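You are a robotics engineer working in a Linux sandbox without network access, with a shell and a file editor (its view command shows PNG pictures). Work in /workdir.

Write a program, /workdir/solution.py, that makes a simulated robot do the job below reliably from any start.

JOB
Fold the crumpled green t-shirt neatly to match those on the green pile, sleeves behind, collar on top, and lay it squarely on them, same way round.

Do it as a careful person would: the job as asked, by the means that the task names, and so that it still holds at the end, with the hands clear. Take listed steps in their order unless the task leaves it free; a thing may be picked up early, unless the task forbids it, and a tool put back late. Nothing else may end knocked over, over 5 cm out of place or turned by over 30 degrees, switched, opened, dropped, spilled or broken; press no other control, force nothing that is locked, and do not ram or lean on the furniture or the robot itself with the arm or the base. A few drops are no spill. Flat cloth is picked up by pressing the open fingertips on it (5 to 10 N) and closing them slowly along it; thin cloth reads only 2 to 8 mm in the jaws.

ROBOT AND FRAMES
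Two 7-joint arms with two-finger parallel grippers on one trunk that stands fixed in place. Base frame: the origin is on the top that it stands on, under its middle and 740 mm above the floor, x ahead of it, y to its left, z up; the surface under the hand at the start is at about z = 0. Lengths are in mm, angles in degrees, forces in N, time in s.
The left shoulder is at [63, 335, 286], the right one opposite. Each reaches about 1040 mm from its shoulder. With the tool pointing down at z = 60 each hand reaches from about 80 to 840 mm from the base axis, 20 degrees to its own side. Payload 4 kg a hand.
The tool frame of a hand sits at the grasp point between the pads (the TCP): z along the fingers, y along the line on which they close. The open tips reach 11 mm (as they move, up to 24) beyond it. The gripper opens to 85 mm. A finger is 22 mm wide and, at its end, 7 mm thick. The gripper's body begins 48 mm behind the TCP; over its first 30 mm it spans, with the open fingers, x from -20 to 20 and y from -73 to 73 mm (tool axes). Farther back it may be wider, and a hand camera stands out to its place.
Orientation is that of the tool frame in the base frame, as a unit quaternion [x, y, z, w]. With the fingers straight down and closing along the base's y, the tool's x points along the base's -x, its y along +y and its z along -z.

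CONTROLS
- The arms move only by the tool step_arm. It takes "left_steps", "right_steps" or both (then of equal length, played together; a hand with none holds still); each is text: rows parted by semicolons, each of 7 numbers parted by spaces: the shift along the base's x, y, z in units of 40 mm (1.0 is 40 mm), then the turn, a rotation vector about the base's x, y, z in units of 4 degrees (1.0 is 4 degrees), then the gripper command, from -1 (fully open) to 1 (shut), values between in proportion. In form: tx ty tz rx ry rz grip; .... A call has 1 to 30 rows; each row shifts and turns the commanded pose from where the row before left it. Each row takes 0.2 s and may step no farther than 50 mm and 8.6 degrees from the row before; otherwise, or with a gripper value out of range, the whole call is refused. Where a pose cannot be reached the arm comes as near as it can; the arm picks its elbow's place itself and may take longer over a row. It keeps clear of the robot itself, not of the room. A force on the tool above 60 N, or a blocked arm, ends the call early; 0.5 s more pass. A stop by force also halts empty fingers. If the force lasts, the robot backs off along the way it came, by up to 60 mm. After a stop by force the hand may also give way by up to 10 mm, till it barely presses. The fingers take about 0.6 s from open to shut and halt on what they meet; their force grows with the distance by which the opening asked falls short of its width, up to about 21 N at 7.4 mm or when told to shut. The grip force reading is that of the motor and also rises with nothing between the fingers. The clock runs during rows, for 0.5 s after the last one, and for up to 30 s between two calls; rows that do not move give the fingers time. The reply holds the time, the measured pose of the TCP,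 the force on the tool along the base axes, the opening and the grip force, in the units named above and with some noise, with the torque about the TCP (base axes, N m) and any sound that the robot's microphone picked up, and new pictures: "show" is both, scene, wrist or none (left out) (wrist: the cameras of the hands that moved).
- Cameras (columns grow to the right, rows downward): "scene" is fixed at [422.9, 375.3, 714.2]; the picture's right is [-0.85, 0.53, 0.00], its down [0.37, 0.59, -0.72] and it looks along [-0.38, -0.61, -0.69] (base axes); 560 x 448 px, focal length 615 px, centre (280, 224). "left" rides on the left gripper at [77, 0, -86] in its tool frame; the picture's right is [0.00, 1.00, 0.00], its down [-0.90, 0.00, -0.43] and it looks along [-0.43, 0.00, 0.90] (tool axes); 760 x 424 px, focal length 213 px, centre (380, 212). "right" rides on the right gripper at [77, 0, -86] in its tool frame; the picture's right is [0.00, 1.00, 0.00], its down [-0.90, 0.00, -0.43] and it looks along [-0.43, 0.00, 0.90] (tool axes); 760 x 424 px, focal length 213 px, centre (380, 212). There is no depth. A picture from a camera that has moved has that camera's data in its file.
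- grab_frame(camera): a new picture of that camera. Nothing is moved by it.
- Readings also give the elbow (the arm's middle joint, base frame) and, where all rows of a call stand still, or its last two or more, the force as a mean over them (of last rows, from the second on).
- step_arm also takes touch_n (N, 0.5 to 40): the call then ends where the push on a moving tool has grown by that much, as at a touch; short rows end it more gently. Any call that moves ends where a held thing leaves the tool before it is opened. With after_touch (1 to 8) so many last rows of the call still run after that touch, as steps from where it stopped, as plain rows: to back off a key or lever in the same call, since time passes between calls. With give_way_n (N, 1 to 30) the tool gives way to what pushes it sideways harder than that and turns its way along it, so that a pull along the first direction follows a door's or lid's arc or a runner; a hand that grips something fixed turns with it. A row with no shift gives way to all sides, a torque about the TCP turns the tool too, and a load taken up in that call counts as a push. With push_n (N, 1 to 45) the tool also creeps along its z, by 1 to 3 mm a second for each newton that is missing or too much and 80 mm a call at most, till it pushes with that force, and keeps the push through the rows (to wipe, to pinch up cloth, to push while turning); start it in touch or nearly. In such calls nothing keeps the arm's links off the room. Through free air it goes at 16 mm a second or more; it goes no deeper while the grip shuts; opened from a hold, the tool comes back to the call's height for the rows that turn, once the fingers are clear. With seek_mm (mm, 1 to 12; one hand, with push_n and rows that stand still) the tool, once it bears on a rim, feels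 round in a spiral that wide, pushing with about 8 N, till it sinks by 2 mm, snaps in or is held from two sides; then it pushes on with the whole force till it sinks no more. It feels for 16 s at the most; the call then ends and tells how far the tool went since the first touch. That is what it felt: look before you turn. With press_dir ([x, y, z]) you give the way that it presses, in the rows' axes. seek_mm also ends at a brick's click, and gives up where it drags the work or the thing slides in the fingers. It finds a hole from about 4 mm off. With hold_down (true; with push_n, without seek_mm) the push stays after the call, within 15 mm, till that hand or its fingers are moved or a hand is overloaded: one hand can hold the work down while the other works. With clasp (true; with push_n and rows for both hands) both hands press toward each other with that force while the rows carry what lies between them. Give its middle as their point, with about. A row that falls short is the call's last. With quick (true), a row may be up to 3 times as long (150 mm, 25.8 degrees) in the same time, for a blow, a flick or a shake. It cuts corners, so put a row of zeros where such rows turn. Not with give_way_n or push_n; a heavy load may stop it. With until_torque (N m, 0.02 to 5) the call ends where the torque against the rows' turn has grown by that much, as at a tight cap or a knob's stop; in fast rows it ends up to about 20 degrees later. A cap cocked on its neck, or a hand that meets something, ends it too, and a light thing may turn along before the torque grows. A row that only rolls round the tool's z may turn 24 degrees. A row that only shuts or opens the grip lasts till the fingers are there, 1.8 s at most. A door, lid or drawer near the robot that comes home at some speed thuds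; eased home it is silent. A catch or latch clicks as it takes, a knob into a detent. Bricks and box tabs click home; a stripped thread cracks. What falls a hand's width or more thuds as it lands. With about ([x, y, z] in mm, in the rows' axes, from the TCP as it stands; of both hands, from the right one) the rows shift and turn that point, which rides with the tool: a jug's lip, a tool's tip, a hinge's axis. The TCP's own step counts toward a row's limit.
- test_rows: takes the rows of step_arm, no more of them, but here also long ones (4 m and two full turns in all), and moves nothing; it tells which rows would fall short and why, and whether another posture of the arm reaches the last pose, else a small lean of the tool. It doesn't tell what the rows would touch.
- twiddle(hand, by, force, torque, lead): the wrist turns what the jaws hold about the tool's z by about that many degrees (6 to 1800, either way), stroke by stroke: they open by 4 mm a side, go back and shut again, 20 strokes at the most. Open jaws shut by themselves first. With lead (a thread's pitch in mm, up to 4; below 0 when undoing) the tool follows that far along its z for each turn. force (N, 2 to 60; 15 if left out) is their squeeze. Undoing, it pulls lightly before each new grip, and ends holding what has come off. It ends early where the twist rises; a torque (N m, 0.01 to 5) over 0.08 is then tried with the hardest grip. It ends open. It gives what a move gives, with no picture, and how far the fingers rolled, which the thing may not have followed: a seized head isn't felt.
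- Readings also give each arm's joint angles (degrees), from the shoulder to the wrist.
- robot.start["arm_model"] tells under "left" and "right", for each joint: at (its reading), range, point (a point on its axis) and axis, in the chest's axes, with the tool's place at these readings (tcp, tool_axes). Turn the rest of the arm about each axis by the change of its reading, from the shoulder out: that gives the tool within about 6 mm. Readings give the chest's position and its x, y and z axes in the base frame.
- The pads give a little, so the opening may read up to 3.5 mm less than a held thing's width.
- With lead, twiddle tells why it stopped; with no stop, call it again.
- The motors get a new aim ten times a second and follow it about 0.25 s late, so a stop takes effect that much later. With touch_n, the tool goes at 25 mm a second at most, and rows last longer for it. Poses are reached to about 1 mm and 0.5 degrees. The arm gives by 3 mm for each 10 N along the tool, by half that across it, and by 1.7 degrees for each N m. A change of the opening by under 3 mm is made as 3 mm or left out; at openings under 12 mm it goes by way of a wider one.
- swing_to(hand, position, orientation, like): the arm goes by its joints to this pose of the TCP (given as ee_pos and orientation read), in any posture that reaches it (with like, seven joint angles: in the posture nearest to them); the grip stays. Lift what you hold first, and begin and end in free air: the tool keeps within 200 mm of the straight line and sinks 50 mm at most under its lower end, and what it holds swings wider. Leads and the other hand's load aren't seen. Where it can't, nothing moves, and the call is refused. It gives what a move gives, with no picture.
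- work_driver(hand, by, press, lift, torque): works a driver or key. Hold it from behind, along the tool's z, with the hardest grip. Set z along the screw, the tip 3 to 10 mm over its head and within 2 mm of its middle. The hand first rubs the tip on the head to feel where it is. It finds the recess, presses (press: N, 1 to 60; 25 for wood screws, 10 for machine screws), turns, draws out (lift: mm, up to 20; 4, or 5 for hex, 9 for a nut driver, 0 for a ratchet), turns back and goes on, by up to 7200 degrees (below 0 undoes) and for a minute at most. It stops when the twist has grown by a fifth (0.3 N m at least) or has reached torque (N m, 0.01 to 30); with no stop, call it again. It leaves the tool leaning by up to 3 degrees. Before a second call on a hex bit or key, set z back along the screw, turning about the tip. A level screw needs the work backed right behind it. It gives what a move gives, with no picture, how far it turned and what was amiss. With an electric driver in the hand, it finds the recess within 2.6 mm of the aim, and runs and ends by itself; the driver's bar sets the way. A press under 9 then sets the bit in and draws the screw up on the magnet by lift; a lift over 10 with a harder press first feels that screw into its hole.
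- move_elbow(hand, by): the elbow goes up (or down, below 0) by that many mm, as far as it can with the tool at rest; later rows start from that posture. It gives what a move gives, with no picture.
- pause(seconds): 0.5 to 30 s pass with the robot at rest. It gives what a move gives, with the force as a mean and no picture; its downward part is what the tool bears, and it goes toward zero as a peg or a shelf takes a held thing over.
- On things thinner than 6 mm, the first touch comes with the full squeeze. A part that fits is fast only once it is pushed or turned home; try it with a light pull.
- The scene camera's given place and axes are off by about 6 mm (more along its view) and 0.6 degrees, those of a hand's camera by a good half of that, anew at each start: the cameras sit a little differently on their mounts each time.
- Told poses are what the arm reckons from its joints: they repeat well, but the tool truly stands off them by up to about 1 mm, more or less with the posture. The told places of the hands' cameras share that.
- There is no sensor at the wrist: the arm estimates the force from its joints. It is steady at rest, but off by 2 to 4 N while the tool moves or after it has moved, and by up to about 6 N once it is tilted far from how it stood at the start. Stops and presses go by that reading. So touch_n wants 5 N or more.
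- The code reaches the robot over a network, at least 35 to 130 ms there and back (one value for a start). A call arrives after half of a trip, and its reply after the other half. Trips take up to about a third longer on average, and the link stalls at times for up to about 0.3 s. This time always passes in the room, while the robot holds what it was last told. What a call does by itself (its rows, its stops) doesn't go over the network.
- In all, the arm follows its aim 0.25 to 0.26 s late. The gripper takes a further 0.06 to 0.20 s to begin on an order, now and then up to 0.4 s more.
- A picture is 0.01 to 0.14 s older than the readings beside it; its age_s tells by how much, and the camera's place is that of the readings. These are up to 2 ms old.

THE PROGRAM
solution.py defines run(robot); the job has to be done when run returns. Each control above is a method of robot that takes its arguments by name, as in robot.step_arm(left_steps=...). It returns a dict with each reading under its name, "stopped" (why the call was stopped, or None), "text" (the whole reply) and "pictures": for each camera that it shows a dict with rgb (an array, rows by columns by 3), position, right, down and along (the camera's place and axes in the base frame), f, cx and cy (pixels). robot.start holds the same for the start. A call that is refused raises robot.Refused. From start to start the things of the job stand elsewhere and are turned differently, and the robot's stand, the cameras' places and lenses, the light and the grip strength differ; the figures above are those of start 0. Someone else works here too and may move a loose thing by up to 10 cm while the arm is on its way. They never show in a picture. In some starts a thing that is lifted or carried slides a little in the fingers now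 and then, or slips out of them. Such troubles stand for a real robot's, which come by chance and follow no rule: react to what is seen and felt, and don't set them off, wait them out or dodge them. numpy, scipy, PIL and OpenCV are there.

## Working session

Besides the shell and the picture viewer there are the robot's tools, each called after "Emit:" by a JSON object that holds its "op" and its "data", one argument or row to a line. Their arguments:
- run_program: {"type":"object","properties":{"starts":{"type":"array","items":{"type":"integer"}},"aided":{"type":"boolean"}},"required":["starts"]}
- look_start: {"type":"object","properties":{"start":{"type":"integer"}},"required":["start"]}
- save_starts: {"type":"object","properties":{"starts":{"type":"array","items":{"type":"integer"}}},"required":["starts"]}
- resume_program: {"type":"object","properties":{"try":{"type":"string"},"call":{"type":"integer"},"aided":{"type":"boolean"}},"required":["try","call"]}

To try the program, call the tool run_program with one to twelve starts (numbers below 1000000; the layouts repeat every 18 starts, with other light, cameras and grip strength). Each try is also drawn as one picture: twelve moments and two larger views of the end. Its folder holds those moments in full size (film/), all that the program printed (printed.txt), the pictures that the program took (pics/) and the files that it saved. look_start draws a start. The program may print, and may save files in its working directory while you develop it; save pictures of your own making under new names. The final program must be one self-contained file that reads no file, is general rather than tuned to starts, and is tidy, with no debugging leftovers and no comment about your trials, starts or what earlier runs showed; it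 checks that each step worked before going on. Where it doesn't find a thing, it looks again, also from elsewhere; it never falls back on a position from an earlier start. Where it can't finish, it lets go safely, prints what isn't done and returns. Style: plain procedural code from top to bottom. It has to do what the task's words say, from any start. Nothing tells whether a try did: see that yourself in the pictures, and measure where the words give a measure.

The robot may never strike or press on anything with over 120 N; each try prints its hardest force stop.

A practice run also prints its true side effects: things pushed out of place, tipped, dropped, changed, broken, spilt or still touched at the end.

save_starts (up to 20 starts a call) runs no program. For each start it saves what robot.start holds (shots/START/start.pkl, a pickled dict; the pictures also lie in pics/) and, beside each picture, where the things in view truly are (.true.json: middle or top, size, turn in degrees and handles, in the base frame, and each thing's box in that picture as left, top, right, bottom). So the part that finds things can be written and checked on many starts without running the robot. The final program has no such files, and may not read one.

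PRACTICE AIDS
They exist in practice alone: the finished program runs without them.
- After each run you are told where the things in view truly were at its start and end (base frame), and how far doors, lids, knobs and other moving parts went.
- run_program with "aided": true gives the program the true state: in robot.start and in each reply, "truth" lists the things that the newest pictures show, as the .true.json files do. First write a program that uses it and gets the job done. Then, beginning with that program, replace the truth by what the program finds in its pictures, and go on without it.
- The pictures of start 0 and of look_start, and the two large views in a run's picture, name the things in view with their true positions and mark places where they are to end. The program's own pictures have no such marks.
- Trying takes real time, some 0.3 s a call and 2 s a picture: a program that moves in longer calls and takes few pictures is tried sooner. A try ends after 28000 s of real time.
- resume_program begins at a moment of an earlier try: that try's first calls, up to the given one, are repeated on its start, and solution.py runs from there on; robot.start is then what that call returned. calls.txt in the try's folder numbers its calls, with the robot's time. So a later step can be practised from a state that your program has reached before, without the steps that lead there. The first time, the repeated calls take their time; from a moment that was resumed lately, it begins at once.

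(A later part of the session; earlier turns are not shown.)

View /workdir/v/a.png

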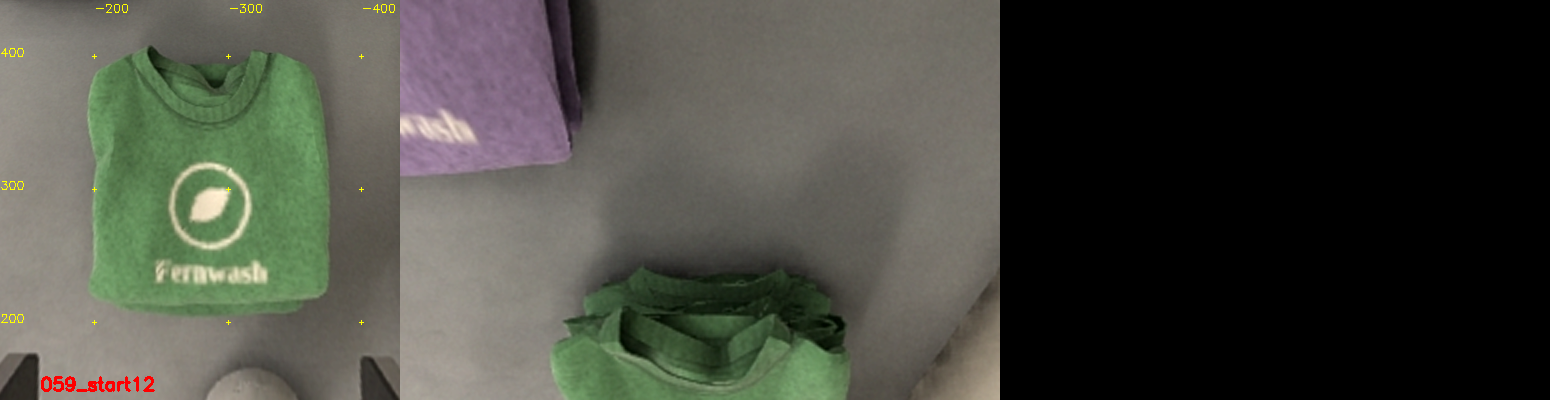

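```bash
cd /workdir; ls; ls sol dev; wc -l sol/*; cat dev/mk.sh; cat dev/g1.py
```

```text
cache
dev
pics
runs
shots
sol
solution.py
start0
v
dev:
at.py
base.py
e1.py
e10.py
e11.py
e12.py
e13.py
e14.py
e15.py
e16.py
e2.py
e3.py
e4.py
e5.py
e6.py
e7.py
e8.py
e9.py
end.py
f1.py
f2.py
f3.py
f4.py
f5.py
f6.py
f7.py
f8.py
fake.py
g1.py
h1.py
h2.py
ik0.py
last.py
lg.sh
mk.sh
raw.py
res.sh
show.py
show.sh
snaps.py
sol_042
sub.py
t1.py
t2.py
t3.py
t4.py
t5.py
t6.py
t7.py
t8.py
t9.py
viz.py
x_grip.py
x_half.py
x_smooth.py
x_stack.py
xg.sh
xs.sh

sol:
a_motion.py
b_vision.py
c_task.py
d_fold.py
z_debug.py
  422 sol/a_motion.py
  312 sol/b_vision.py
  437 sol/c_task.py
  248 sol/d_fold.py
   81 sol/z_debug.py
 1500 total
#!/bin/bash
# usage: mk.sh driver
cd /workdir; cat sol/a_motion.py sol/b_vision.py sol/c_task.py sol/d_fold.py sol/z_debug.py $1 > solution.py; python3 -c "import solution" && echo built
ATTEMPTS = 1
job = run
_pull_hem = pull_hem
def pull_hem(*a):
    if not _pull_hem(*a): raise Trouble("DEV pull_hem had no plan")
    return True
_survey = survey
def survey():
    _survey(); save_maps()
def run(robot):
    job(robot)
    if "spot" in S: admire()
```

```bash
cd /workdir; cat sol/a_motion.py
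```

```text
"""Fold the crumpled green t-shirt and lay it on the green pile.

The shirt is hung from its far ends until its sleeves show, spread face down with the collar toward
the robot, folded in at both sides and then in half, and turned over onto the pile by the fold.
Lengths are in mm and angles in degrees, in the base frame.
"""
import itertools
import math

import cv2
import numpy as np
from scipy import ndimage as ndi
from scipy.optimize import minimize
from scipy.spatial.distance import cdist
from scipy.spatial.transform import Rotation as Rot

HANDS = ("left", "right")
SIDE = {"left": 1, "right": -1}
OTHER = {"left": "right", "right": "left"}
SHOULDER = {h: np.array([61.0, 333.0 * SIDE[h], 286.0]) for h in HANDS}
UPPER_ARM, FOREARM, HAND = 421.0, 314.0, 309.5
TIP = 24.5  # the shut fingertips reach this far beyond the TCP
HOLDING = 0.7  # least opening that shows cloth in the jaws
LOOK_HEIGHT = 400.0
ATTEMPTS = 8

S = {}  # the robot, its last reply, the commanded poses and what has been found


class Trouble(Exception):
    """A step did not work; the shirt has to be looked at anew."""


# ---------------------------------------------------------------- geometry

def unit(v):
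    v = np.asarray(v, float)
    return v / max(np.linalg.norm(v), 1e-9)


def heading(angle):
    return np.array([math.cos(math.radians(angle)), math.sin(math.radians(angle))])


def bearing(v):
    return math.degrees(math.atan2(v[1], v[0]))


def wrap(angle):
    return (angle + 180) % 360 - 180


def placed(pose, points):
    """Points of a frame with the pose (x, y, angle), in the base frame."""
    return np.asarray(pose[:2]) + np.asarray(points, float) @ np.array([heading(pose[2]), heading(pose[2] + 90)])


def local(pose, points):
    """Points of the base frame, in the frame with this pose."""
    return (np.asarray(points, float) - pose[:2]) @ np.array([heading(pose[2]), heading(pose[2] + 90)]).T


# ---------------------------------------------------------------- the arms
# A hand's pose is the place of its shut fingertips, its yaw and its lean. At yaw 0 the fingers close
# along y with the camera toward -x. The lean is a level vector, in degrees, that swings the tips its way.

# Spheres (x, y, z from the fingertips, radius) that cover a hand and its camera.
HAND_SPHERES = np.array([(0, 0, -15, 16), (0, 0, -60, 36), (0, 30, -100, 30), (0, -30, -100, 30), (77, 25, -115, 25),
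                         (77, -25, -115, 25)] + [(0, 0, -back, 44) for back in range(135, 340, 50)], float)


def rotation(vector):
    return cv2.Rodrigues(np.asarray(vector, float))[0]


def rotation_vector(turn):
    axis = np.array([turn[2, 1] - turn[1, 2], turn[0, 2] - turn[2, 0], turn[1, 0] - turn[0, 1]]) / 2
    return unit(axis) * math.atan2(np.linalg.norm(axis), (np.trace(turn) - 1) / 2)


def attitude(yaw, lean):
    """The tool's axes, as columns."""
    return rotation(np.radians([lean[1], -lean[0], 0])) @ rotation([0, 0, math.radians(yaw)]) * (-1, 1, -1)


def pointing(lean):
    angle = math.hypot(*lean)
    share = math.sin(math.radians(angle)) / max(angle, 1e-9)
    return np.array([lean[0] * share, lean[1] * share, -math.cos(math.radians(angle))])


def azimuth(h, p):
    return bearing(np.asarray(p[:2]) - SHOULDER[h][:2])


def elbow_over(h, wrist):
    """The elbow in the plain posture, where it stands highest."""
    x, y, z = wrist - SHOULDER[h]
    d, level = math.hypot(x, y, z), math.hypot(x, y)
    slope = math.asin(z / d) - math.acos(max(-1, min(1, (d * d + FOREARM ** 2 - UPPER_ARM ** 2) / (2 * d * FOREARM))))
    return wrist - FOREARM * np.array([x / level * math.cos(slope), y / level * math.cos(slope), math.sin(slope)])


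def in_reach(h, tip, lean, margin=0.0):
    axis = pointing(lean)
    wrist = tip - (HAND + TIP) * axis
    if not 258 + margin < math.dist(wrist, SHOULDER[h]) < 712 - margin:
        return False
    elbow = elbow_over(h, wrist)
    bend = math.degrees(math.acos((wrist - elbow) @ axis / (FOREARM + 1e-6)))
    tipped_back = (SHOULDER[h] - elbow)[:2] @ heading(azimuth(h, wrist))
    return bend < 105 - margin / 4 and tipped_back < (max(25, lookup(S["walls"], SHOULDER[h][:2]) - 130) if "walls" in S else 25)


def reach_lean(h, tip, wanted):
    """The lean nearest to the wanted one with which the arm reaches the tip; None if there is none."""
    outward = heading(azimuth(h, tip))
    for extra in sorted(range(-50, 91), key=abs):
        if in_reach(h, tip, wanted + extra * outward):
            return wanted + extra * outward
    return None


def tilt_at(h, pose):
    lean = reach_lean(h, pose["tip"], pose["lean"])
    return pose["lean"] if lean is None else lean


def level_lean(h, xy, yaw, wanted=0.0):
    """Like reach_lean at the table, but only about the closing line, which keeps both fingertips down."""
    for angle in sorted(range(-55, 56), key=lambda a: abs(a - wanted)):
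        if all(in_reach(h, np.array([*xy, z]), angle * heading(yaw), 6) for z in (0, 50)):
            return angle * heading(yaw)
    return None


def spheres(h, tip, axes, wrist, elbow):
    """Spheres (x, y, z, radius) that cover an arm."""
    joints = np.array([wrist, elbow, SHOULDER[h], SHOULDER[h] * (1, 1, 0)])
    links = (joints[:3, None] + np.diff(joints, axis=0)[:, None] * np.linspace(0.15, 1, 6)[:, None]).reshape(-1, 3)
    return np.c_[np.vstack([tip + HAND_SPHERES[:, :3] @ axes.T, links]), np.r_[HAND_SPHERES[:, 3], np.full(len(links), 47)]]


def off_walls(arm):
    """How far an arm stays from the walls and from whatever may be mounted on them."""
    return (lookup(S["walls"], arm[:, :2]) - arm[:, 3] - 18 * (arm[:, 2] > 150)).min() if "walls" in S else 100.0


def off_trunk(arm):
    """How far an arm stays from the post between the arms, and its hand from its own base."""
    return min((np.hypot(arm[:, 0], arm[:, 1]) - arm[:, 3]).min() - 30, cdist(arm[:8, :3], arm[-6:, :3]).min() - 85)


def apart(left, right):
    return (cdist(left[:, :3], right[:, :3]) - left[:, None, 3] - right[:, 3]).min()


def plain_arm(h, pose):
    """The spheres of an arm that holds this pose in the plain posture, and its own leeway there."""
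    lean = reach_lean(h, pose["tip"], pose["lean"])
    if lean is None:
        return None, -100.0
    axes = attitude(pose["yaw"], lean)
    wrist = pose["tip"] - (HAND + TIP) * axes[:, 2]
    arm = spheres(h, pose["tip"], axes, wrist, elbow_over(h, wrist))
    twist = abs(pose["yaw"] - azimuth(h, pose["tip"]) - 180)
    return arm, min(off_walls(arm), off_trunk(arm), 2 * (170 - twist))


def leeway(poses):
    """How far the arms in these poses stay from each other, the walls, the trunk and the wrists' stops."""
    (left, own_left), (right, own_right) = (plain_arm(h, poses[h]) for h in HANDS)
    return -100.0 if left is None or right is None else min(own_left, own_right, apart(left, right))


def leeway_along(poses, stations):
    """The least leeway of the arms as they go from these poses through these stations."""
    least = leeway(poses)
    for station in stations:
        poses = {h: arrived(poses[h], station[h]) if h in station else poses[h] for h in HANDS}
        least = min(least, leeway(poses))
        if least < -20:
            break
    return least


def linkage(h, joints):
    """At these joint angles: a point on each joint's axis, those axes, the TCP and the tool's axes."""
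    model = S["model"][h]
    turn, shift, points, axes = np.eye(3), S["chest"], [], []
    for axis, point, angle in zip(model["axis"], model["point"], np.radians(joints - model["at"])):
        points.append(turn @ point + shift)
        axes.append(turn @ axis)
        turn = turn @ rotation(axis * angle)
        shift = points[-1] - turn @ point
    return np.array(points), np.array(axes), turn @ model["tcp"] + shift, turn @ model["tool_axes"].T


def postures(h, rows):
    """The arm's spheres after each of these rows: it follows them with the least turn of its joints."""
    joints = np.array(S["reply"][h + "_joint angles"])
    points, axes, tcp, tool = linkage(h, joints)
    goal, wanted, arms = tcp, tool, []
    for row in rows:
        count = 1 + int(max(np.linalg.norm(row[:3]), np.linalg.norm(row[3:6]) / 2) * 1.5)
        for _ in range(count):
            goal, wanted = goal + 40 * row[:3] / count, rotation(np.radians(4 * row[3:6] / count)) @ wanted
            jacobian = np.c_[np.cross(axes, tcp - points) / 300, axes].T
            miss = np.r_[(goal - tcp) / 300, rotation_vector(wanted @ tool.T)]
            step = np.degrees(jacobian.T @ np.linalg.solve(jacobian @ jacobian.T + 1e-4 * np.eye(6), miss))
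            joints = np.clip(joints + step, *S["model"][h]["range"].T)
            points, axes, tcp, tool = linkage(h, joints)
        arms.append(spheres(h, tcp + TIP * tool[:, 2], tool, points[5], points[3]))
    S["predicted"] = dict(S.get("predicted", {}), **{h: joints})
    return arms


def clears_walls(rows):
    """Whether the arms, elbows and all, keep off the walls through these rows, or at least come no nearer."""
    for h, part in rows.items():
        room = [off_walls(arm) for arm in postures(h, [np.zeros(7), *part])]
        if min(room) < min(3, room[0] - 3):
            note("   WALL", h, round(room[0]), round(min(room)), int(np.argmin(room)), len(room))
            return False
    return True


def gap(h):
    return S["reply"][h + "_finger_gap"]


def measured(h):
    reply = S["reply"]
    axes = Rot.from_quat(reply[h + "_orientation"]).as_matrix()
    lean = unit(axes[:2, 2]) * math.degrees(math.acos(np.clip(-axes[2, 2], -1, 1)))
    tip = np.array(reply[h + "_ee_pos"]) + TIP * axes[:, 2]
    yaw = bearing((attitude(0, lean).T @ axes[:, 0]) * [1, -1, 1])
    joints = reply[h + "_joint angles"]
    guess = azimuth(h, tip) + 180 - SIDE[h] * joints[6]
    return {"tip": tip, "yaw": guess + wrap(yaw - guess), "lean": lean, "tilt": lean}


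def to(xy=None, z=None, yaw=None, lean=None, gap=None, speed=45.0, rows=1):
    """A waypoint; what is left out stays as it is. The speed is in mm a row."""
    return {"xy": xy, "z": z, "yaw": yaw, "lean": lean, "gap": gap, "speed": speed, "rows": rows}


def arrived(pose, point):
    xy = pose["tip"][:2] if point["xy"] is None else point["xy"]
    z = pose["tip"][2] if point["z"] is None else point["z"]
    goal = {key: pose[key] if point[key] is None else point[key] for key in ("yaw", "lean", "gap")}
    return dict(goal, tip=np.array([*xy, z], float), lean=np.array(goal["lean"], float))


def leg(h, start, goal, count):
    """The rows that take a hand from one pose to the next, and the pose reached."""
    rows, last = [], start
    off = start["tilt"] - tilt_at(h, start)
    for t in np.arange(1, count + 1) / count:
        pose = {key: start[key] + (goal[key] - start[key]) * t for key in ("tip", "yaw", "lean", "gap")}
        pose["tilt"] = tilt_at(h, pose) + off * (1 - t)
        shift = pose["tip"] - last["tip"] - TIP * (pointing(pose["tilt"]) - pointing(last["tilt"]))
        turn = rotation_vector(attitude(pose["yaw"], pose["tilt"]) @ attitude(last["yaw"], last["tilt"]).T)
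        rows.append(np.array([*(shift / 40), *(np.degrees(turn) / 4), np.clip(1 - pose["gap"] / 42.5, -1, 1)]))
        last = pose
    return rows, last


def rows_for(stations):
    """The rows that take the hands through these stations in step, and the poses at their end."""
    poses = {h: S["pose"][h] for h in HANDS if any(h in station for station in stations)}
    rows = {h: [] for h in poses}
    for station in stations:
        goals = {h: arrived(poses[h], station.get(h, to())) for h in poses}
        count = max(max(point["rows"], math.ceil(np.linalg.norm(goals[h]["tip"] - poses[h]["tip"]) / point["speed"]))
                    for h, point in station.items())
        for _ in range(8):
            legs = {h: leg(h, poses[h], goals[h], count) for h in poses}
            worst = max(max(np.linalg.norm(r[:3]) / 1.24, np.linalg.norm(r[3:6]) / 2.12) for part, _ in legs.values() for r in part)
            if worst <= 1:
                break
            count = math.ceil(count * min(worst, 2))
        for h in poses:
            rows[h] += legs[h][0]
            poses[h] = legs[h][1]
    return rows, poses


def as_steps(rows):
    return {h + "_steps": "; ".join(" ".join(f"{x:.5f}" for x in row) for row in part) for h, part in rows.items()}


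def play(stations, show=None, **options):
    """Moves the hands through these stations, each a waypoint by hand; tells whether they got to the end."""
    rows, poses = rows_for(stations)
    if not clears_walls(rows):
        for h in rows:
            if S["pose"][h]["tip"][2] > 150 and S["pose"][h]["gap"] > 0:
                untwist(h)
        rows, poses = rows_for(stations)
        if not clears_walls(rows):
            raise Trouble("an arm would have come too near a wall")
    total = max(len(part) for part in rows.values())
    for first in range(0, total, 30):
        if show and first + 30 >= total:
            options["show"] = show
        S["reply"] = S["robot"].step_arm(**as_steps({h: part[first:first + 30] for h, part in rows.items()}), **options)
        log("call")
        if S["reply"]["stopped"] or "out of reach" in S["reply"]["text"]:
            if "touch_n" not in options: note("SHORT", {h: np.round(poses[h]["tip"]) for h in poses}, extra())
            for h in poses:
                S["pose"][h] = dict(measured(h), gap=S["pose"][h]["gap"])
            return False
    for h in poses:
        off = np.linalg.norm(linkage(h, S["predicted"][h])[0][3] - linkage(h, np.array(S["reply"][h + "_joint angles"]))[0][3])
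        if off > 25: note("ELBOW OFF", h, round(off), S["predicted"][h], S["reply"][h + "_joint angles"])
    S["pose"].update(poses)
    return True


def move(stations, show=None):
    if not play(stations, show):
        raise Trouble(S["reply"]["stopped"] or "a pose was out of reach")


def untwist(h):
    """Swings an arm whose joints have drifted back into its plain posture; the hand must be in free air."""
    reply, pose = S["reply"], S["pose"][h]
    joints = reply[h + "_joint angles"]
    if abs(joints[2]) > 20 or abs(joints[4]) > 20 or joints[5] < 0:
        toward = azimuth(h, pose["tip"])
        plain = [-SIDE[h] * toward, 15, 0, joints[3], 0, abs(joints[5]), SIDE[h] * wrap(toward + 180 - pose["yaw"])]
        try:
            S["reply"] = S["robot"].swing_to(hand=h, position=reply[h + "_ee_pos"], orientation=reply[h + "_orientation"], like=plain)
        except S["robot"].Refused as e:
            note("REFUSED", e)
            return
        log("swing")
        S["pose"][h] = dict(measured(h), gap=pose["gap"])


def passable(stations):
    """Whether the arms can follow these stations from where they are, by their model and by the robot's own test."""
    if not clears_walls(rows_for(stations)[0]):
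        return False
    rows = {}
    for h in HANDS:
        rows[h], pose = [], S["pose"][h]
        for station in stations[:30]:
            part, pose = leg(h, pose, arrived(pose, station.get(h, to())), max(1, 30 // len(stations)))
            rows[h] += part
    try:
        text = S["robot"].test_rows(**as_steps(rows))["text"]
    except S["robot"].Refused as e:
        note("REFUSED", e)
        return True
    if "fall short" in text: note("   test_rows", len(stations), text[:160].replace("\n", " "))
    return "fall short" not in text


def swing(start, goal):
    """Stations between two poses of both hands, which wheel round each other instead of passing close."""
    ends = []
    for poses in (start, goal):
        left, right = poses["left"]["tip"][:2], poses["right"]["tip"][:2]
        ends.append(np.array([*((left + right) / 2), np.linalg.norm(left - right) / 2, 90 + wrap(bearing(left - right) - 90)]))
    count = 3 + int(abs(ends[1][3] - ends[0][3]) // 25)
    stations = []
    for t in np.arange(1, count + 1) / count:
        x, y, half, angle = ends[0] + (ends[1] - ends[0]) * t
        mix = {h: {key: start[h][key] + (goal[h][key] - start[h][key]) * t for key in ("tip", "yaw", "lean")} for h in HANDS}
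        stations.append({h: to((x, y) + SIDE[h] * half * heading(angle), mix[h]["tip"][2], mix[h]["yaw"], mix[h]["lean"]) for h in HANDS})
    return stations


def way_to(goal, straight=True):
    """Stations through the air to these poses, by way of each hand's own side if the straight way is tight."""
    def ways():
        if straight:
            yield swing(S["pose"], goal)
        for y in (150, 260):
            via = {h: arrived(S["pose"][h], to((400, S["middle"] + y * SIDE[h]), 260, 180, (0, 0))) for h in HANDS}
            for half in (via, dict(S["pose"], left=via["left"]), dict(S["pose"], right=via["right"])):
                yield swing(S["pose"], half) + (swing(half, via) if half is not via else []) + swing(via, goal)

    wanted, tried = min(25, leeway(S["pose"]) - 3, leeway(goal) - 3), []
    for way in ways():
        tried.append((leeway_along(S["pose"], way) - 500 * (not clears_walls(rows_for(way)[0])), way))
        if tried[-1][0] >= wanted:
            break
    return max(tried, key=lambda item: item[0])[1]


def travel(poses, show=None):
    """Takes both hands through the air to these poses."""
    for attempt in range(3):
        stations = way_to(poses, attempt == 0)
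        for h in HANDS:
            stations[-1][h]["gap"] = poses[h]["gap"]
        if play(stations, show):
            return
        if S["reply"]["stopped"]:
            break
    raise Trouble("the arms could not get where they had to")


def upright(xy, z, yaw=180.0):
    """The pose of an open hand that points straight down."""
    return {"tip": np.array([*xy, z], float), "yaw": yaw, "lean": np.zeros(2), "gap": 85.0}


def aside(poses, stations=()):
    """Adds a pose for the idle hand, if there is one, that keeps it out of the other's way."""
    if len(poses) == 2:
        return poses
    h = OTHER[next(iter(poses))]
    options = []
    for angle, radius in itertools.product(range(0, 91, 15), (280, 380)):
        idle = upright(SHOULDER[h][:2] + radius * heading(SIDE[h] * angle), 300, 180.0 + SIDE[h] * angle)
        both = dict(poses, **{h: idle})
        options.append((min(leeway_along(both, stations), 60) - 0.03 * np.linalg.norm(idle["tip"] - S["pose"][h]["tip"]), both))
    return max(options, key=lambda option: option[0])[1]
```

```bash
cd /workdir; cat sol/b_vision.py
```

```text
# ---------------------------------------------------------------- pictures

CELL = 2.0
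XS, YS = np.arange(20, 860, CELL), np.arange(-940, 760, CELL)
GRID = np.dstack(np.meshgrid(XS, YS, indexing="ij"))
GREEN = 0.17  # how much greener than the table the cloth is at its edge (log of the colour ratio)
OWN_FINGERS = np.array([(60, 424), (160, 300), (230, 285), (282, 238), (314, 238), (314, 345), (446, 345), (446, 238),
                        (478, 238), (530, 285), (600, 300), (700, 424)])


def lookup(chart, points):
    """The values of a map of the table at these points."""
    cells = np.rint((np.asarray(points) - GRID[0, 0]) / CELL).astype(int)
    return chart[cells[..., 0].clip(0, len(XS) - 1), cells[..., 1].clip(0, len(YS) - 1)]


def depth_in(mask):
    """The distance to the edge of a mask: above zero within it, below zero outside."""
    return CELL * (ndi.distance_transform_edt(mask) - ndi.distance_transform_edt(~mask)) + np.where(mask, -0.5, 0.5) * CELL


def sample(picture, points, z, blur=0.6):
    """The log colours that a picture shows at these points of a level plane, and where it shows them at all."""
    rays = np.dstack([points, np.full(points.shape[:2], z)]) - np.asarray(picture["position"])
    along = np.maximum(rays @ np.asarray(picture["along"]), 1e-3)
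    u = (picture["cx"] - 0.5 + picture["f"] * (rays @ np.asarray(picture["right"])) / along).astype(np.float32)
    v = (picture["cy"] - 0.5 + picture["f"] * (rays @ np.asarray(picture["down"])) / along).astype(np.float32)
    colours = np.log(cv2.GaussianBlur(picture["rgb"].astype(np.float32), (0, 0), blur) + 4)
    clear = np.ones(colours.shape[:2], np.uint8)
    cv2.fillPoly(clear, [OWN_FINGERS], 0)
    return cv2.remap(colours, u, v, cv2.INTER_LINEAR), cv2.remap(clear, u, v, cv2.INTER_NEAREST) > 0


def hue(colours):
    """Red and blue against green."""
    return colours[..., ::2] - colours[..., 1:2]


def greenness(h, colours):
    return -(hue(colours) - S["table hue"][h]).max(axis=-1)


def pictures(hands=HANDS):
    return [(h, S["reply"]["pictures"][h]) for h in hands]


def table_hue(picture):
    """The commonest hue below a camera; it stands for the table in that camera's colour cast."""
    colours, seen = sample(picture, GRID, 0, 2.0)
    near = seen & (np.linalg.norm(GRID - picture["position"][:2], axis=2) < 300)
    hues = hue(colours)[near]
    hues = hues[hues.max(axis=1) > -0.22]
    counts, reds, blues = np.histogram2d(*hues.T, bins=100, range=[[-0.5, 0.5]] * 2)
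    i, j = np.unravel_index(ndi.gaussian_filter(counts, 1.5).argmax(), counts.shape)
    return np.array([reds[i], blues[j]]) + 0.005


def green_map(views, z):
    """Where all the views that reach show green at that height, and where any view reaches."""
    votes, seen = np.ones(GRID.shape[:2], bool), np.zeros(GRID.shape[:2], bool)
    for h, picture in views:
        colours, shown = sample(picture, GRID, z)
        votes &= ndi.binary_closing(shown & (greenness(h, colours) > GREEN), iterations=6) | ~shown
        seen |= shown
    return votes & seen, seen


def patches(mask, least=4000):
    """The connected parts of a mask with their holes filled, largest first."""
    labels, count = ndi.label(ndi.binary_opening(mask, iterations=2))
    areas = ndi.sum(np.ones(mask.shape), labels, range(1, count + 1)) * CELL ** 2
    return [ndi.binary_fill_holes(labels == k + 1) for k in np.argsort(-areas) if areas[k] > least]


def print_on(views, mask, z):
    """The points of a patch of cloth that show the white print."""
    inner = ndi.binary_erosion(mask, iterations=3)
    best = np.zeros((0, 2))
    for h, picture in views:
        colours, shown = sample(picture, GRID, z)
        if (inner & shown).any():
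            red = colours[..., 0] - np.median(colours[..., 0][inner & shown])
            tint = hue(colours) - S["table hue"][h]
            white = inner & shown & (red > 0.45) & (greenness(h, colours) < GREEN) & (tint[..., 0] > tint[..., 1] + 0.03)
            if white.sum() > len(best):
                best = GRID[white]
    return best


def drawn(polygon):
    mask = np.zeros(GRID.shape[:2], np.uint8)
    cv2.fillPoly(mask, [np.rint((np.asarray(polygon) - GRID[0, 0])[:, ::-1] / CELL * 16).astype(np.int32)], 1, shift=4)
    return mask > 0


def hull(points):
    return drawn(cv2.convexHull(points.astype(np.float32))[:, 0])


def edge_along(mask, start, direction, limit=260):
    """The first point outside a mask on the way from a point within it."""
    way = np.asarray(start) + np.arange(0, limit, 0.5)[:, None] * direction
    return way[np.argmin(lookup(mask, way))]


def box_of(mask):
    """The pose of the rectangle that fits the sides of a patch, and its two sizes."""
    points = GRID[mask]
    contour = GRID[mask & ~ndi.binary_erosion(mask)]
    centre, _, angle = cv2.minAreaRect(points.astype(np.float32))
    fits = []
    for turn in np.arange(-8, 8.1, 0.5):
        rim = local((*centre, angle + turn), contour)
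        low, high = np.percentile(rim, [8, 92], axis=0)
        fits.append((np.minimum(np.minimum(abs(rim - low), abs(rim - high)).min(axis=1), 6).mean(), angle + turn))
    angle = min(fits)[1]
    flat = local((*centre, angle), points)
    low, high = flat.min(axis=0) - CELL / 2, flat.max(axis=0) + CELL / 2
    return np.array([*placed((*centre, angle), (low + high) / 2), angle]), high - low


# ---------------------------------------------------------------- the table and the pile

def bare_and_taken(views):
    """Where these views show the bare table, and where they show a thing that is not green."""
    bare, taken, cloth = (np.zeros(GRID.shape[:2]) for _ in range(3))
    for h, picture in views:
        colours, shown = sample(picture, GRID, 0, 1.5)
        tint = hue(colours) - S["table hue"][h]
        plain = shown & (abs(tint).max(axis=2) < 0.085) & (tint[..., 0] - tint[..., 1] < 0.065)
        green = shown & (greenness(h, colours) > 0.06) & ndi.binary_dilation(greenness(h, colours) > GREEN, iterations=5)
        weight = 1 / np.linalg.norm(np.dstack([GRID, np.zeros(bare.shape)]) - picture["position"], axis=2) ** 6
        bare += weight * plain
        cloth += weight * green
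        taken += weight * (shown & ~plain & ~green)
    taken = ndi.binary_opening(taken > bare + cloth, iterations=3)
    return (bare > 0) & ~taken, taken


def map_table(views):
    """Maps the walls, the things on the table, and how well each hand reaches down to it and high over it."""
    bare, S["things"] = bare_and_taken(views)
    table = GRID[patches(ndi.binary_closing(bare, iterations=2))[0]]
    rim = np.vstack([table, table * (0, 1) - (100, 0), table * (1, 0) + (0, YS[-1] + 100)])
    S["walls"] = depth_in(hull(rim))
    S["low"], S["high"] = {}, {}
    for h in HANDS:
        own, other, trunk = (np.linalg.norm(GRID - at, axis=2) for at in (SHOULDER[h][:2], SHOULDER[OTHER[h]][:2], (0, 0)))
        S["low"][h] = np.minimum.reduce([own - 165, 710 - own, other - 150, trunk - 125, S["walls"] - 55, GRID[..., 0] - 140])
        S["high"][h] = np.minimum.reduce([own - 150, 800 - own, other - 170, trunk - 140, S["walls"] - 60, GRID[..., 0] - 115])


def map_room(shirt, other_cloth):
    """Maps how far it is from each place to the nearest thing but the shirt."""
    taken = (S["things"] & ~ndi.binary_dilation(shirt, iterations=6)) | (S["walls"] < 0)
    for patch in other_cloth:
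        taken |= hull(GRID[patch])
    for centre in (SHOULDER["left"][:2], SHOULDER["right"][:2], (0, 0)):
        taken |= np.linalg.norm(GRID - centre, axis=2) < 50
    S["room"] = depth_in(~taken)


def shortfall(places, angle, needs):
    """How far short these places fall, at this angle, of the needs: (map, points, value wanted, weight) each."""
    cost = 0
    for chart, points, wanted, weight in needs:
        values = lookup(chart, places[:, None] + placed((0, 0, angle), points))
        cost = cost + weight * (np.maximum(0, wanted - values) ** 2).mean(axis=1)
    return np.sqrt(cost)


def best_spot(angle, needs):
    """The least shortfall at this angle, and the pose that has it."""
    places = GRID[::4, ::4][S["room"][::4, ::4] > 0]
    cost = shortfall(places, angle, needs)
    return cost.min(), np.array([*places[cost.argmin()], angle])


def pile_in(views, z):
    """The pile as these views show it at that height: the squarest green patch that bears the print."""
    green, seen = green_map(views, z)
    found = []
    for patch in patches(green, 15000):
        pose, size = box_of(patch)
        fill = patch.sum() * CELL ** 2 / size.prod()
        white = print_on(views, patch, z)
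        if fill > 0.82 and len(white) > 40 and seen[ndi.binary_dilation(patch, iterations=2)].mean() > 0.995:
            quarters = round(wrap(bearing(white.mean(axis=0) - pose[:2]) - pose[2]) / 90)
            pose[2] = wrap(pose[2] + 90 * quarters)
            found.append((fill, {"pose": pose, "size": size[::-1] if quarters % 2 else size, "mask": patch}))
    return max(found, key=lambda item: item[0])[1] if found else None


def print_height(views, centre):
    """The height at which two views agree best on the cloth round a point."""
    points = centre + np.dstack(np.meshgrid(*[np.arange(-70, 71, 1.5)] * 2, indexing="ij"))
    scores = {}
    for z in range(10, 150):
        (a, seen_a), (b, seen_b) = (sample(picture, points, z) for _, picture in views)
        both = seen_a & seen_b
        if both.mean() > 0.4:
            scores[z] = np.corrcoef(a[..., 0][both], b[..., 0][both])[0, 1]
    note("print height", max(scores, key=scores.get), max(scores.values()))
    return max(scores, key=scores.get)


# ---------------------------------------------------------------- the shirt's outline
# In the shirt's own frame u runs from the collar's tips to the hem and v across.

LENGTH, HALF_WIDTH = 385.0, 147.0
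SLEEVE_END = np.array([98.0, 225.0])
HALF_OUTLINE = np.array([(18, 0), (14, 28), (0, 50), (26, 90), (48, 125), SLEEVE_END, (165, 190), (162, HALF_WIDTH), (LENGTH, HALF_WIDTH)])
OUTLINE = np.vstack([HALF_OUTLINE[::-1] * (1, -1), HALF_OUTLINE[1:]])
YOKE = OUTLINE[2:-2]  # from cuff to cuff by way of the collar
SKIRT = np.array([(235, HALF_WIDTH), (LENGTH, HALF_WIDTH), (LENGTH, -HALF_WIDTH), (235, -HALF_WIDTH)])  # the hem and the sides by it
YOKE_FOLDED = np.c_[OUTLINE[:, 0].clip(SLEEVE_END[0] - 15), OUTLINE[:, 1]]


def beads(line, step=10.0):
    """Points along a line of the outline, and the directions from them into the cloth."""
    points, inward = [], []
    for a, b in zip(line, line[1:]):
        count = max(1, round(np.linalg.norm(b - a) / step))
        points += [a + (b - a) * (k + 0.5) / count for k in range(count)]
        inward += [heading(bearing(b - a) - 90)] * count
    return np.array(points), np.array(inward)


def closed(polygon):
    return np.vstack([polygon, polygon[:1]])


def settle(mask, line, pose):
    """Moves a pose till the line lies on the edge of the mask; also gives the share of it that does."""
    depth = depth_in(mask)
    points, inward = beads(line)
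    middle = points.mean(axis=0)

    def pose_of(x):
        return np.array([*placed((x[0], x[1], x[2] / 3), -middle), x[2] / 3])

    def depth_at(x, shift):
        cells = (placed(pose_of(x), points + shift * inward) - GRID[0, 0]) / CELL
        return ndi.map_coordinates(depth, cells.T, order=1, mode="nearest")

    def misfit(x):
        return np.log1p((depth_at(x, 0) / 4) ** 2).mean()

    start = np.array([*placed(pose, middle), pose[2] * 3])
    best = minimize(misfit, start, method="Nelder-Mead", options={"initial_simplex": start + 10 * np.eye(4, 3), "xatol": 0.2}).x
    return pose_of(best), np.mean((depth_at(best, 12) > 0) & (depth_at(best, -12) < 0))


def find_line(mask, line):
    """The pose in which a line of the outline fits the edge of the mask best, and how well."""
    signs = cv2.GaussianBlur(mask[::2, ::2].astype(np.float32), (0, 0), 1.5)
    points, inward = beads(line)
    middle = points.mean(axis=0)
    tries = []
    for angle in range(0, 360, 6):
        kernel = np.zeros((151, 151), np.float32)
        for shift in (12, -12):
            cells = np.rint(placed((0, 0, angle), points - middle + shift * inward) / (2 * CELL)).astype(int) + 75
            np.add.at(kernel, tuple(cells.T), shift)
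        score = cv2.filter2D(signs, -1, kernel, borderType=cv2.BORDER_CONSTANT)
        i, j = np.unravel_index(score.argmax(), score.shape)
        tries.append((score[i, j], (*placed((*GRID[2 * i, 2 * j], angle), -middle), angle)))
    return max((settle(mask, line, pose) for _, pose in sorted(tries, reverse=True)[:5]), key=lambda fit: fit[1])


def find_shirt(mask):
    """The shirt's pose, if most of its body shows; else None."""
    fits = [(outline, find_line(mask, closed(outline))[0]) for outline in (OUTLINE, YOKE_FOLDED)]
    note("   find_shirt", [(round(overlap(mask, placed(p, o)), 2), p) for o, p in fits])
    share, pose = max(((overlap(mask, placed(pose, outline)), pose) for outline, pose in fits), key=lambda item: item[0])
    return pose if share > 0.77 else None


def overlap(mask, polygon):
    shape = drawn(polygon)
    return (mask & shape).sum() / (mask | shape).sum()


def tip_toward(points, reach):
    """The point of the cloth that reaches farthest by this measure, and the bearing from there into the cloth."""
    tip = points[reach > reach.max() - 3]
    tip = tip[np.linalg.norm(tip - points[reach.argmax()], axis=1) < 15].mean(axis=0)
    inward = bearing(points[np.linalg.norm(points - tip, axis=1) < 40].mean(axis=0) - tip)
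    return tip - 2 * heading(inward), inward


def tips_of(shirt):
    """The tips of the cloth: each with the bearing into the cloth, and with how much blunter it is than a square corner."""
    points, rim = GRID[shirt], GRID[shirt & ~ndi.binary_erosion(shirt)]
    near = cdist(rim, points) < 45
    share = near.sum(axis=1) * CELL ** 2 / (math.pi * 45 ** 2)
    tips = []
    while share.min() < 0.45:
        k = share.argmin()
        inward = bearing(points[near[k]].mean(axis=0) - rim[k])
        tips.append((rim[k] - heading(inward), inward, max(0, share[k] - 0.28)))
        share[np.linalg.norm(rim - rim[k], axis=1) < 60] = 1
    return tips


def corner(shirt, pose, near, outward):
    """The tip of the cloth near a point of the shirt's frame that lies farthest out in a direction of that frame."""
    points = GRID[shirt]
    flat = local(pose, points)
    return tip_toward(points, flat @ unit(outward) - 3 * np.maximum(0, np.linalg.norm(flat - near, axis=1) - 80))
```

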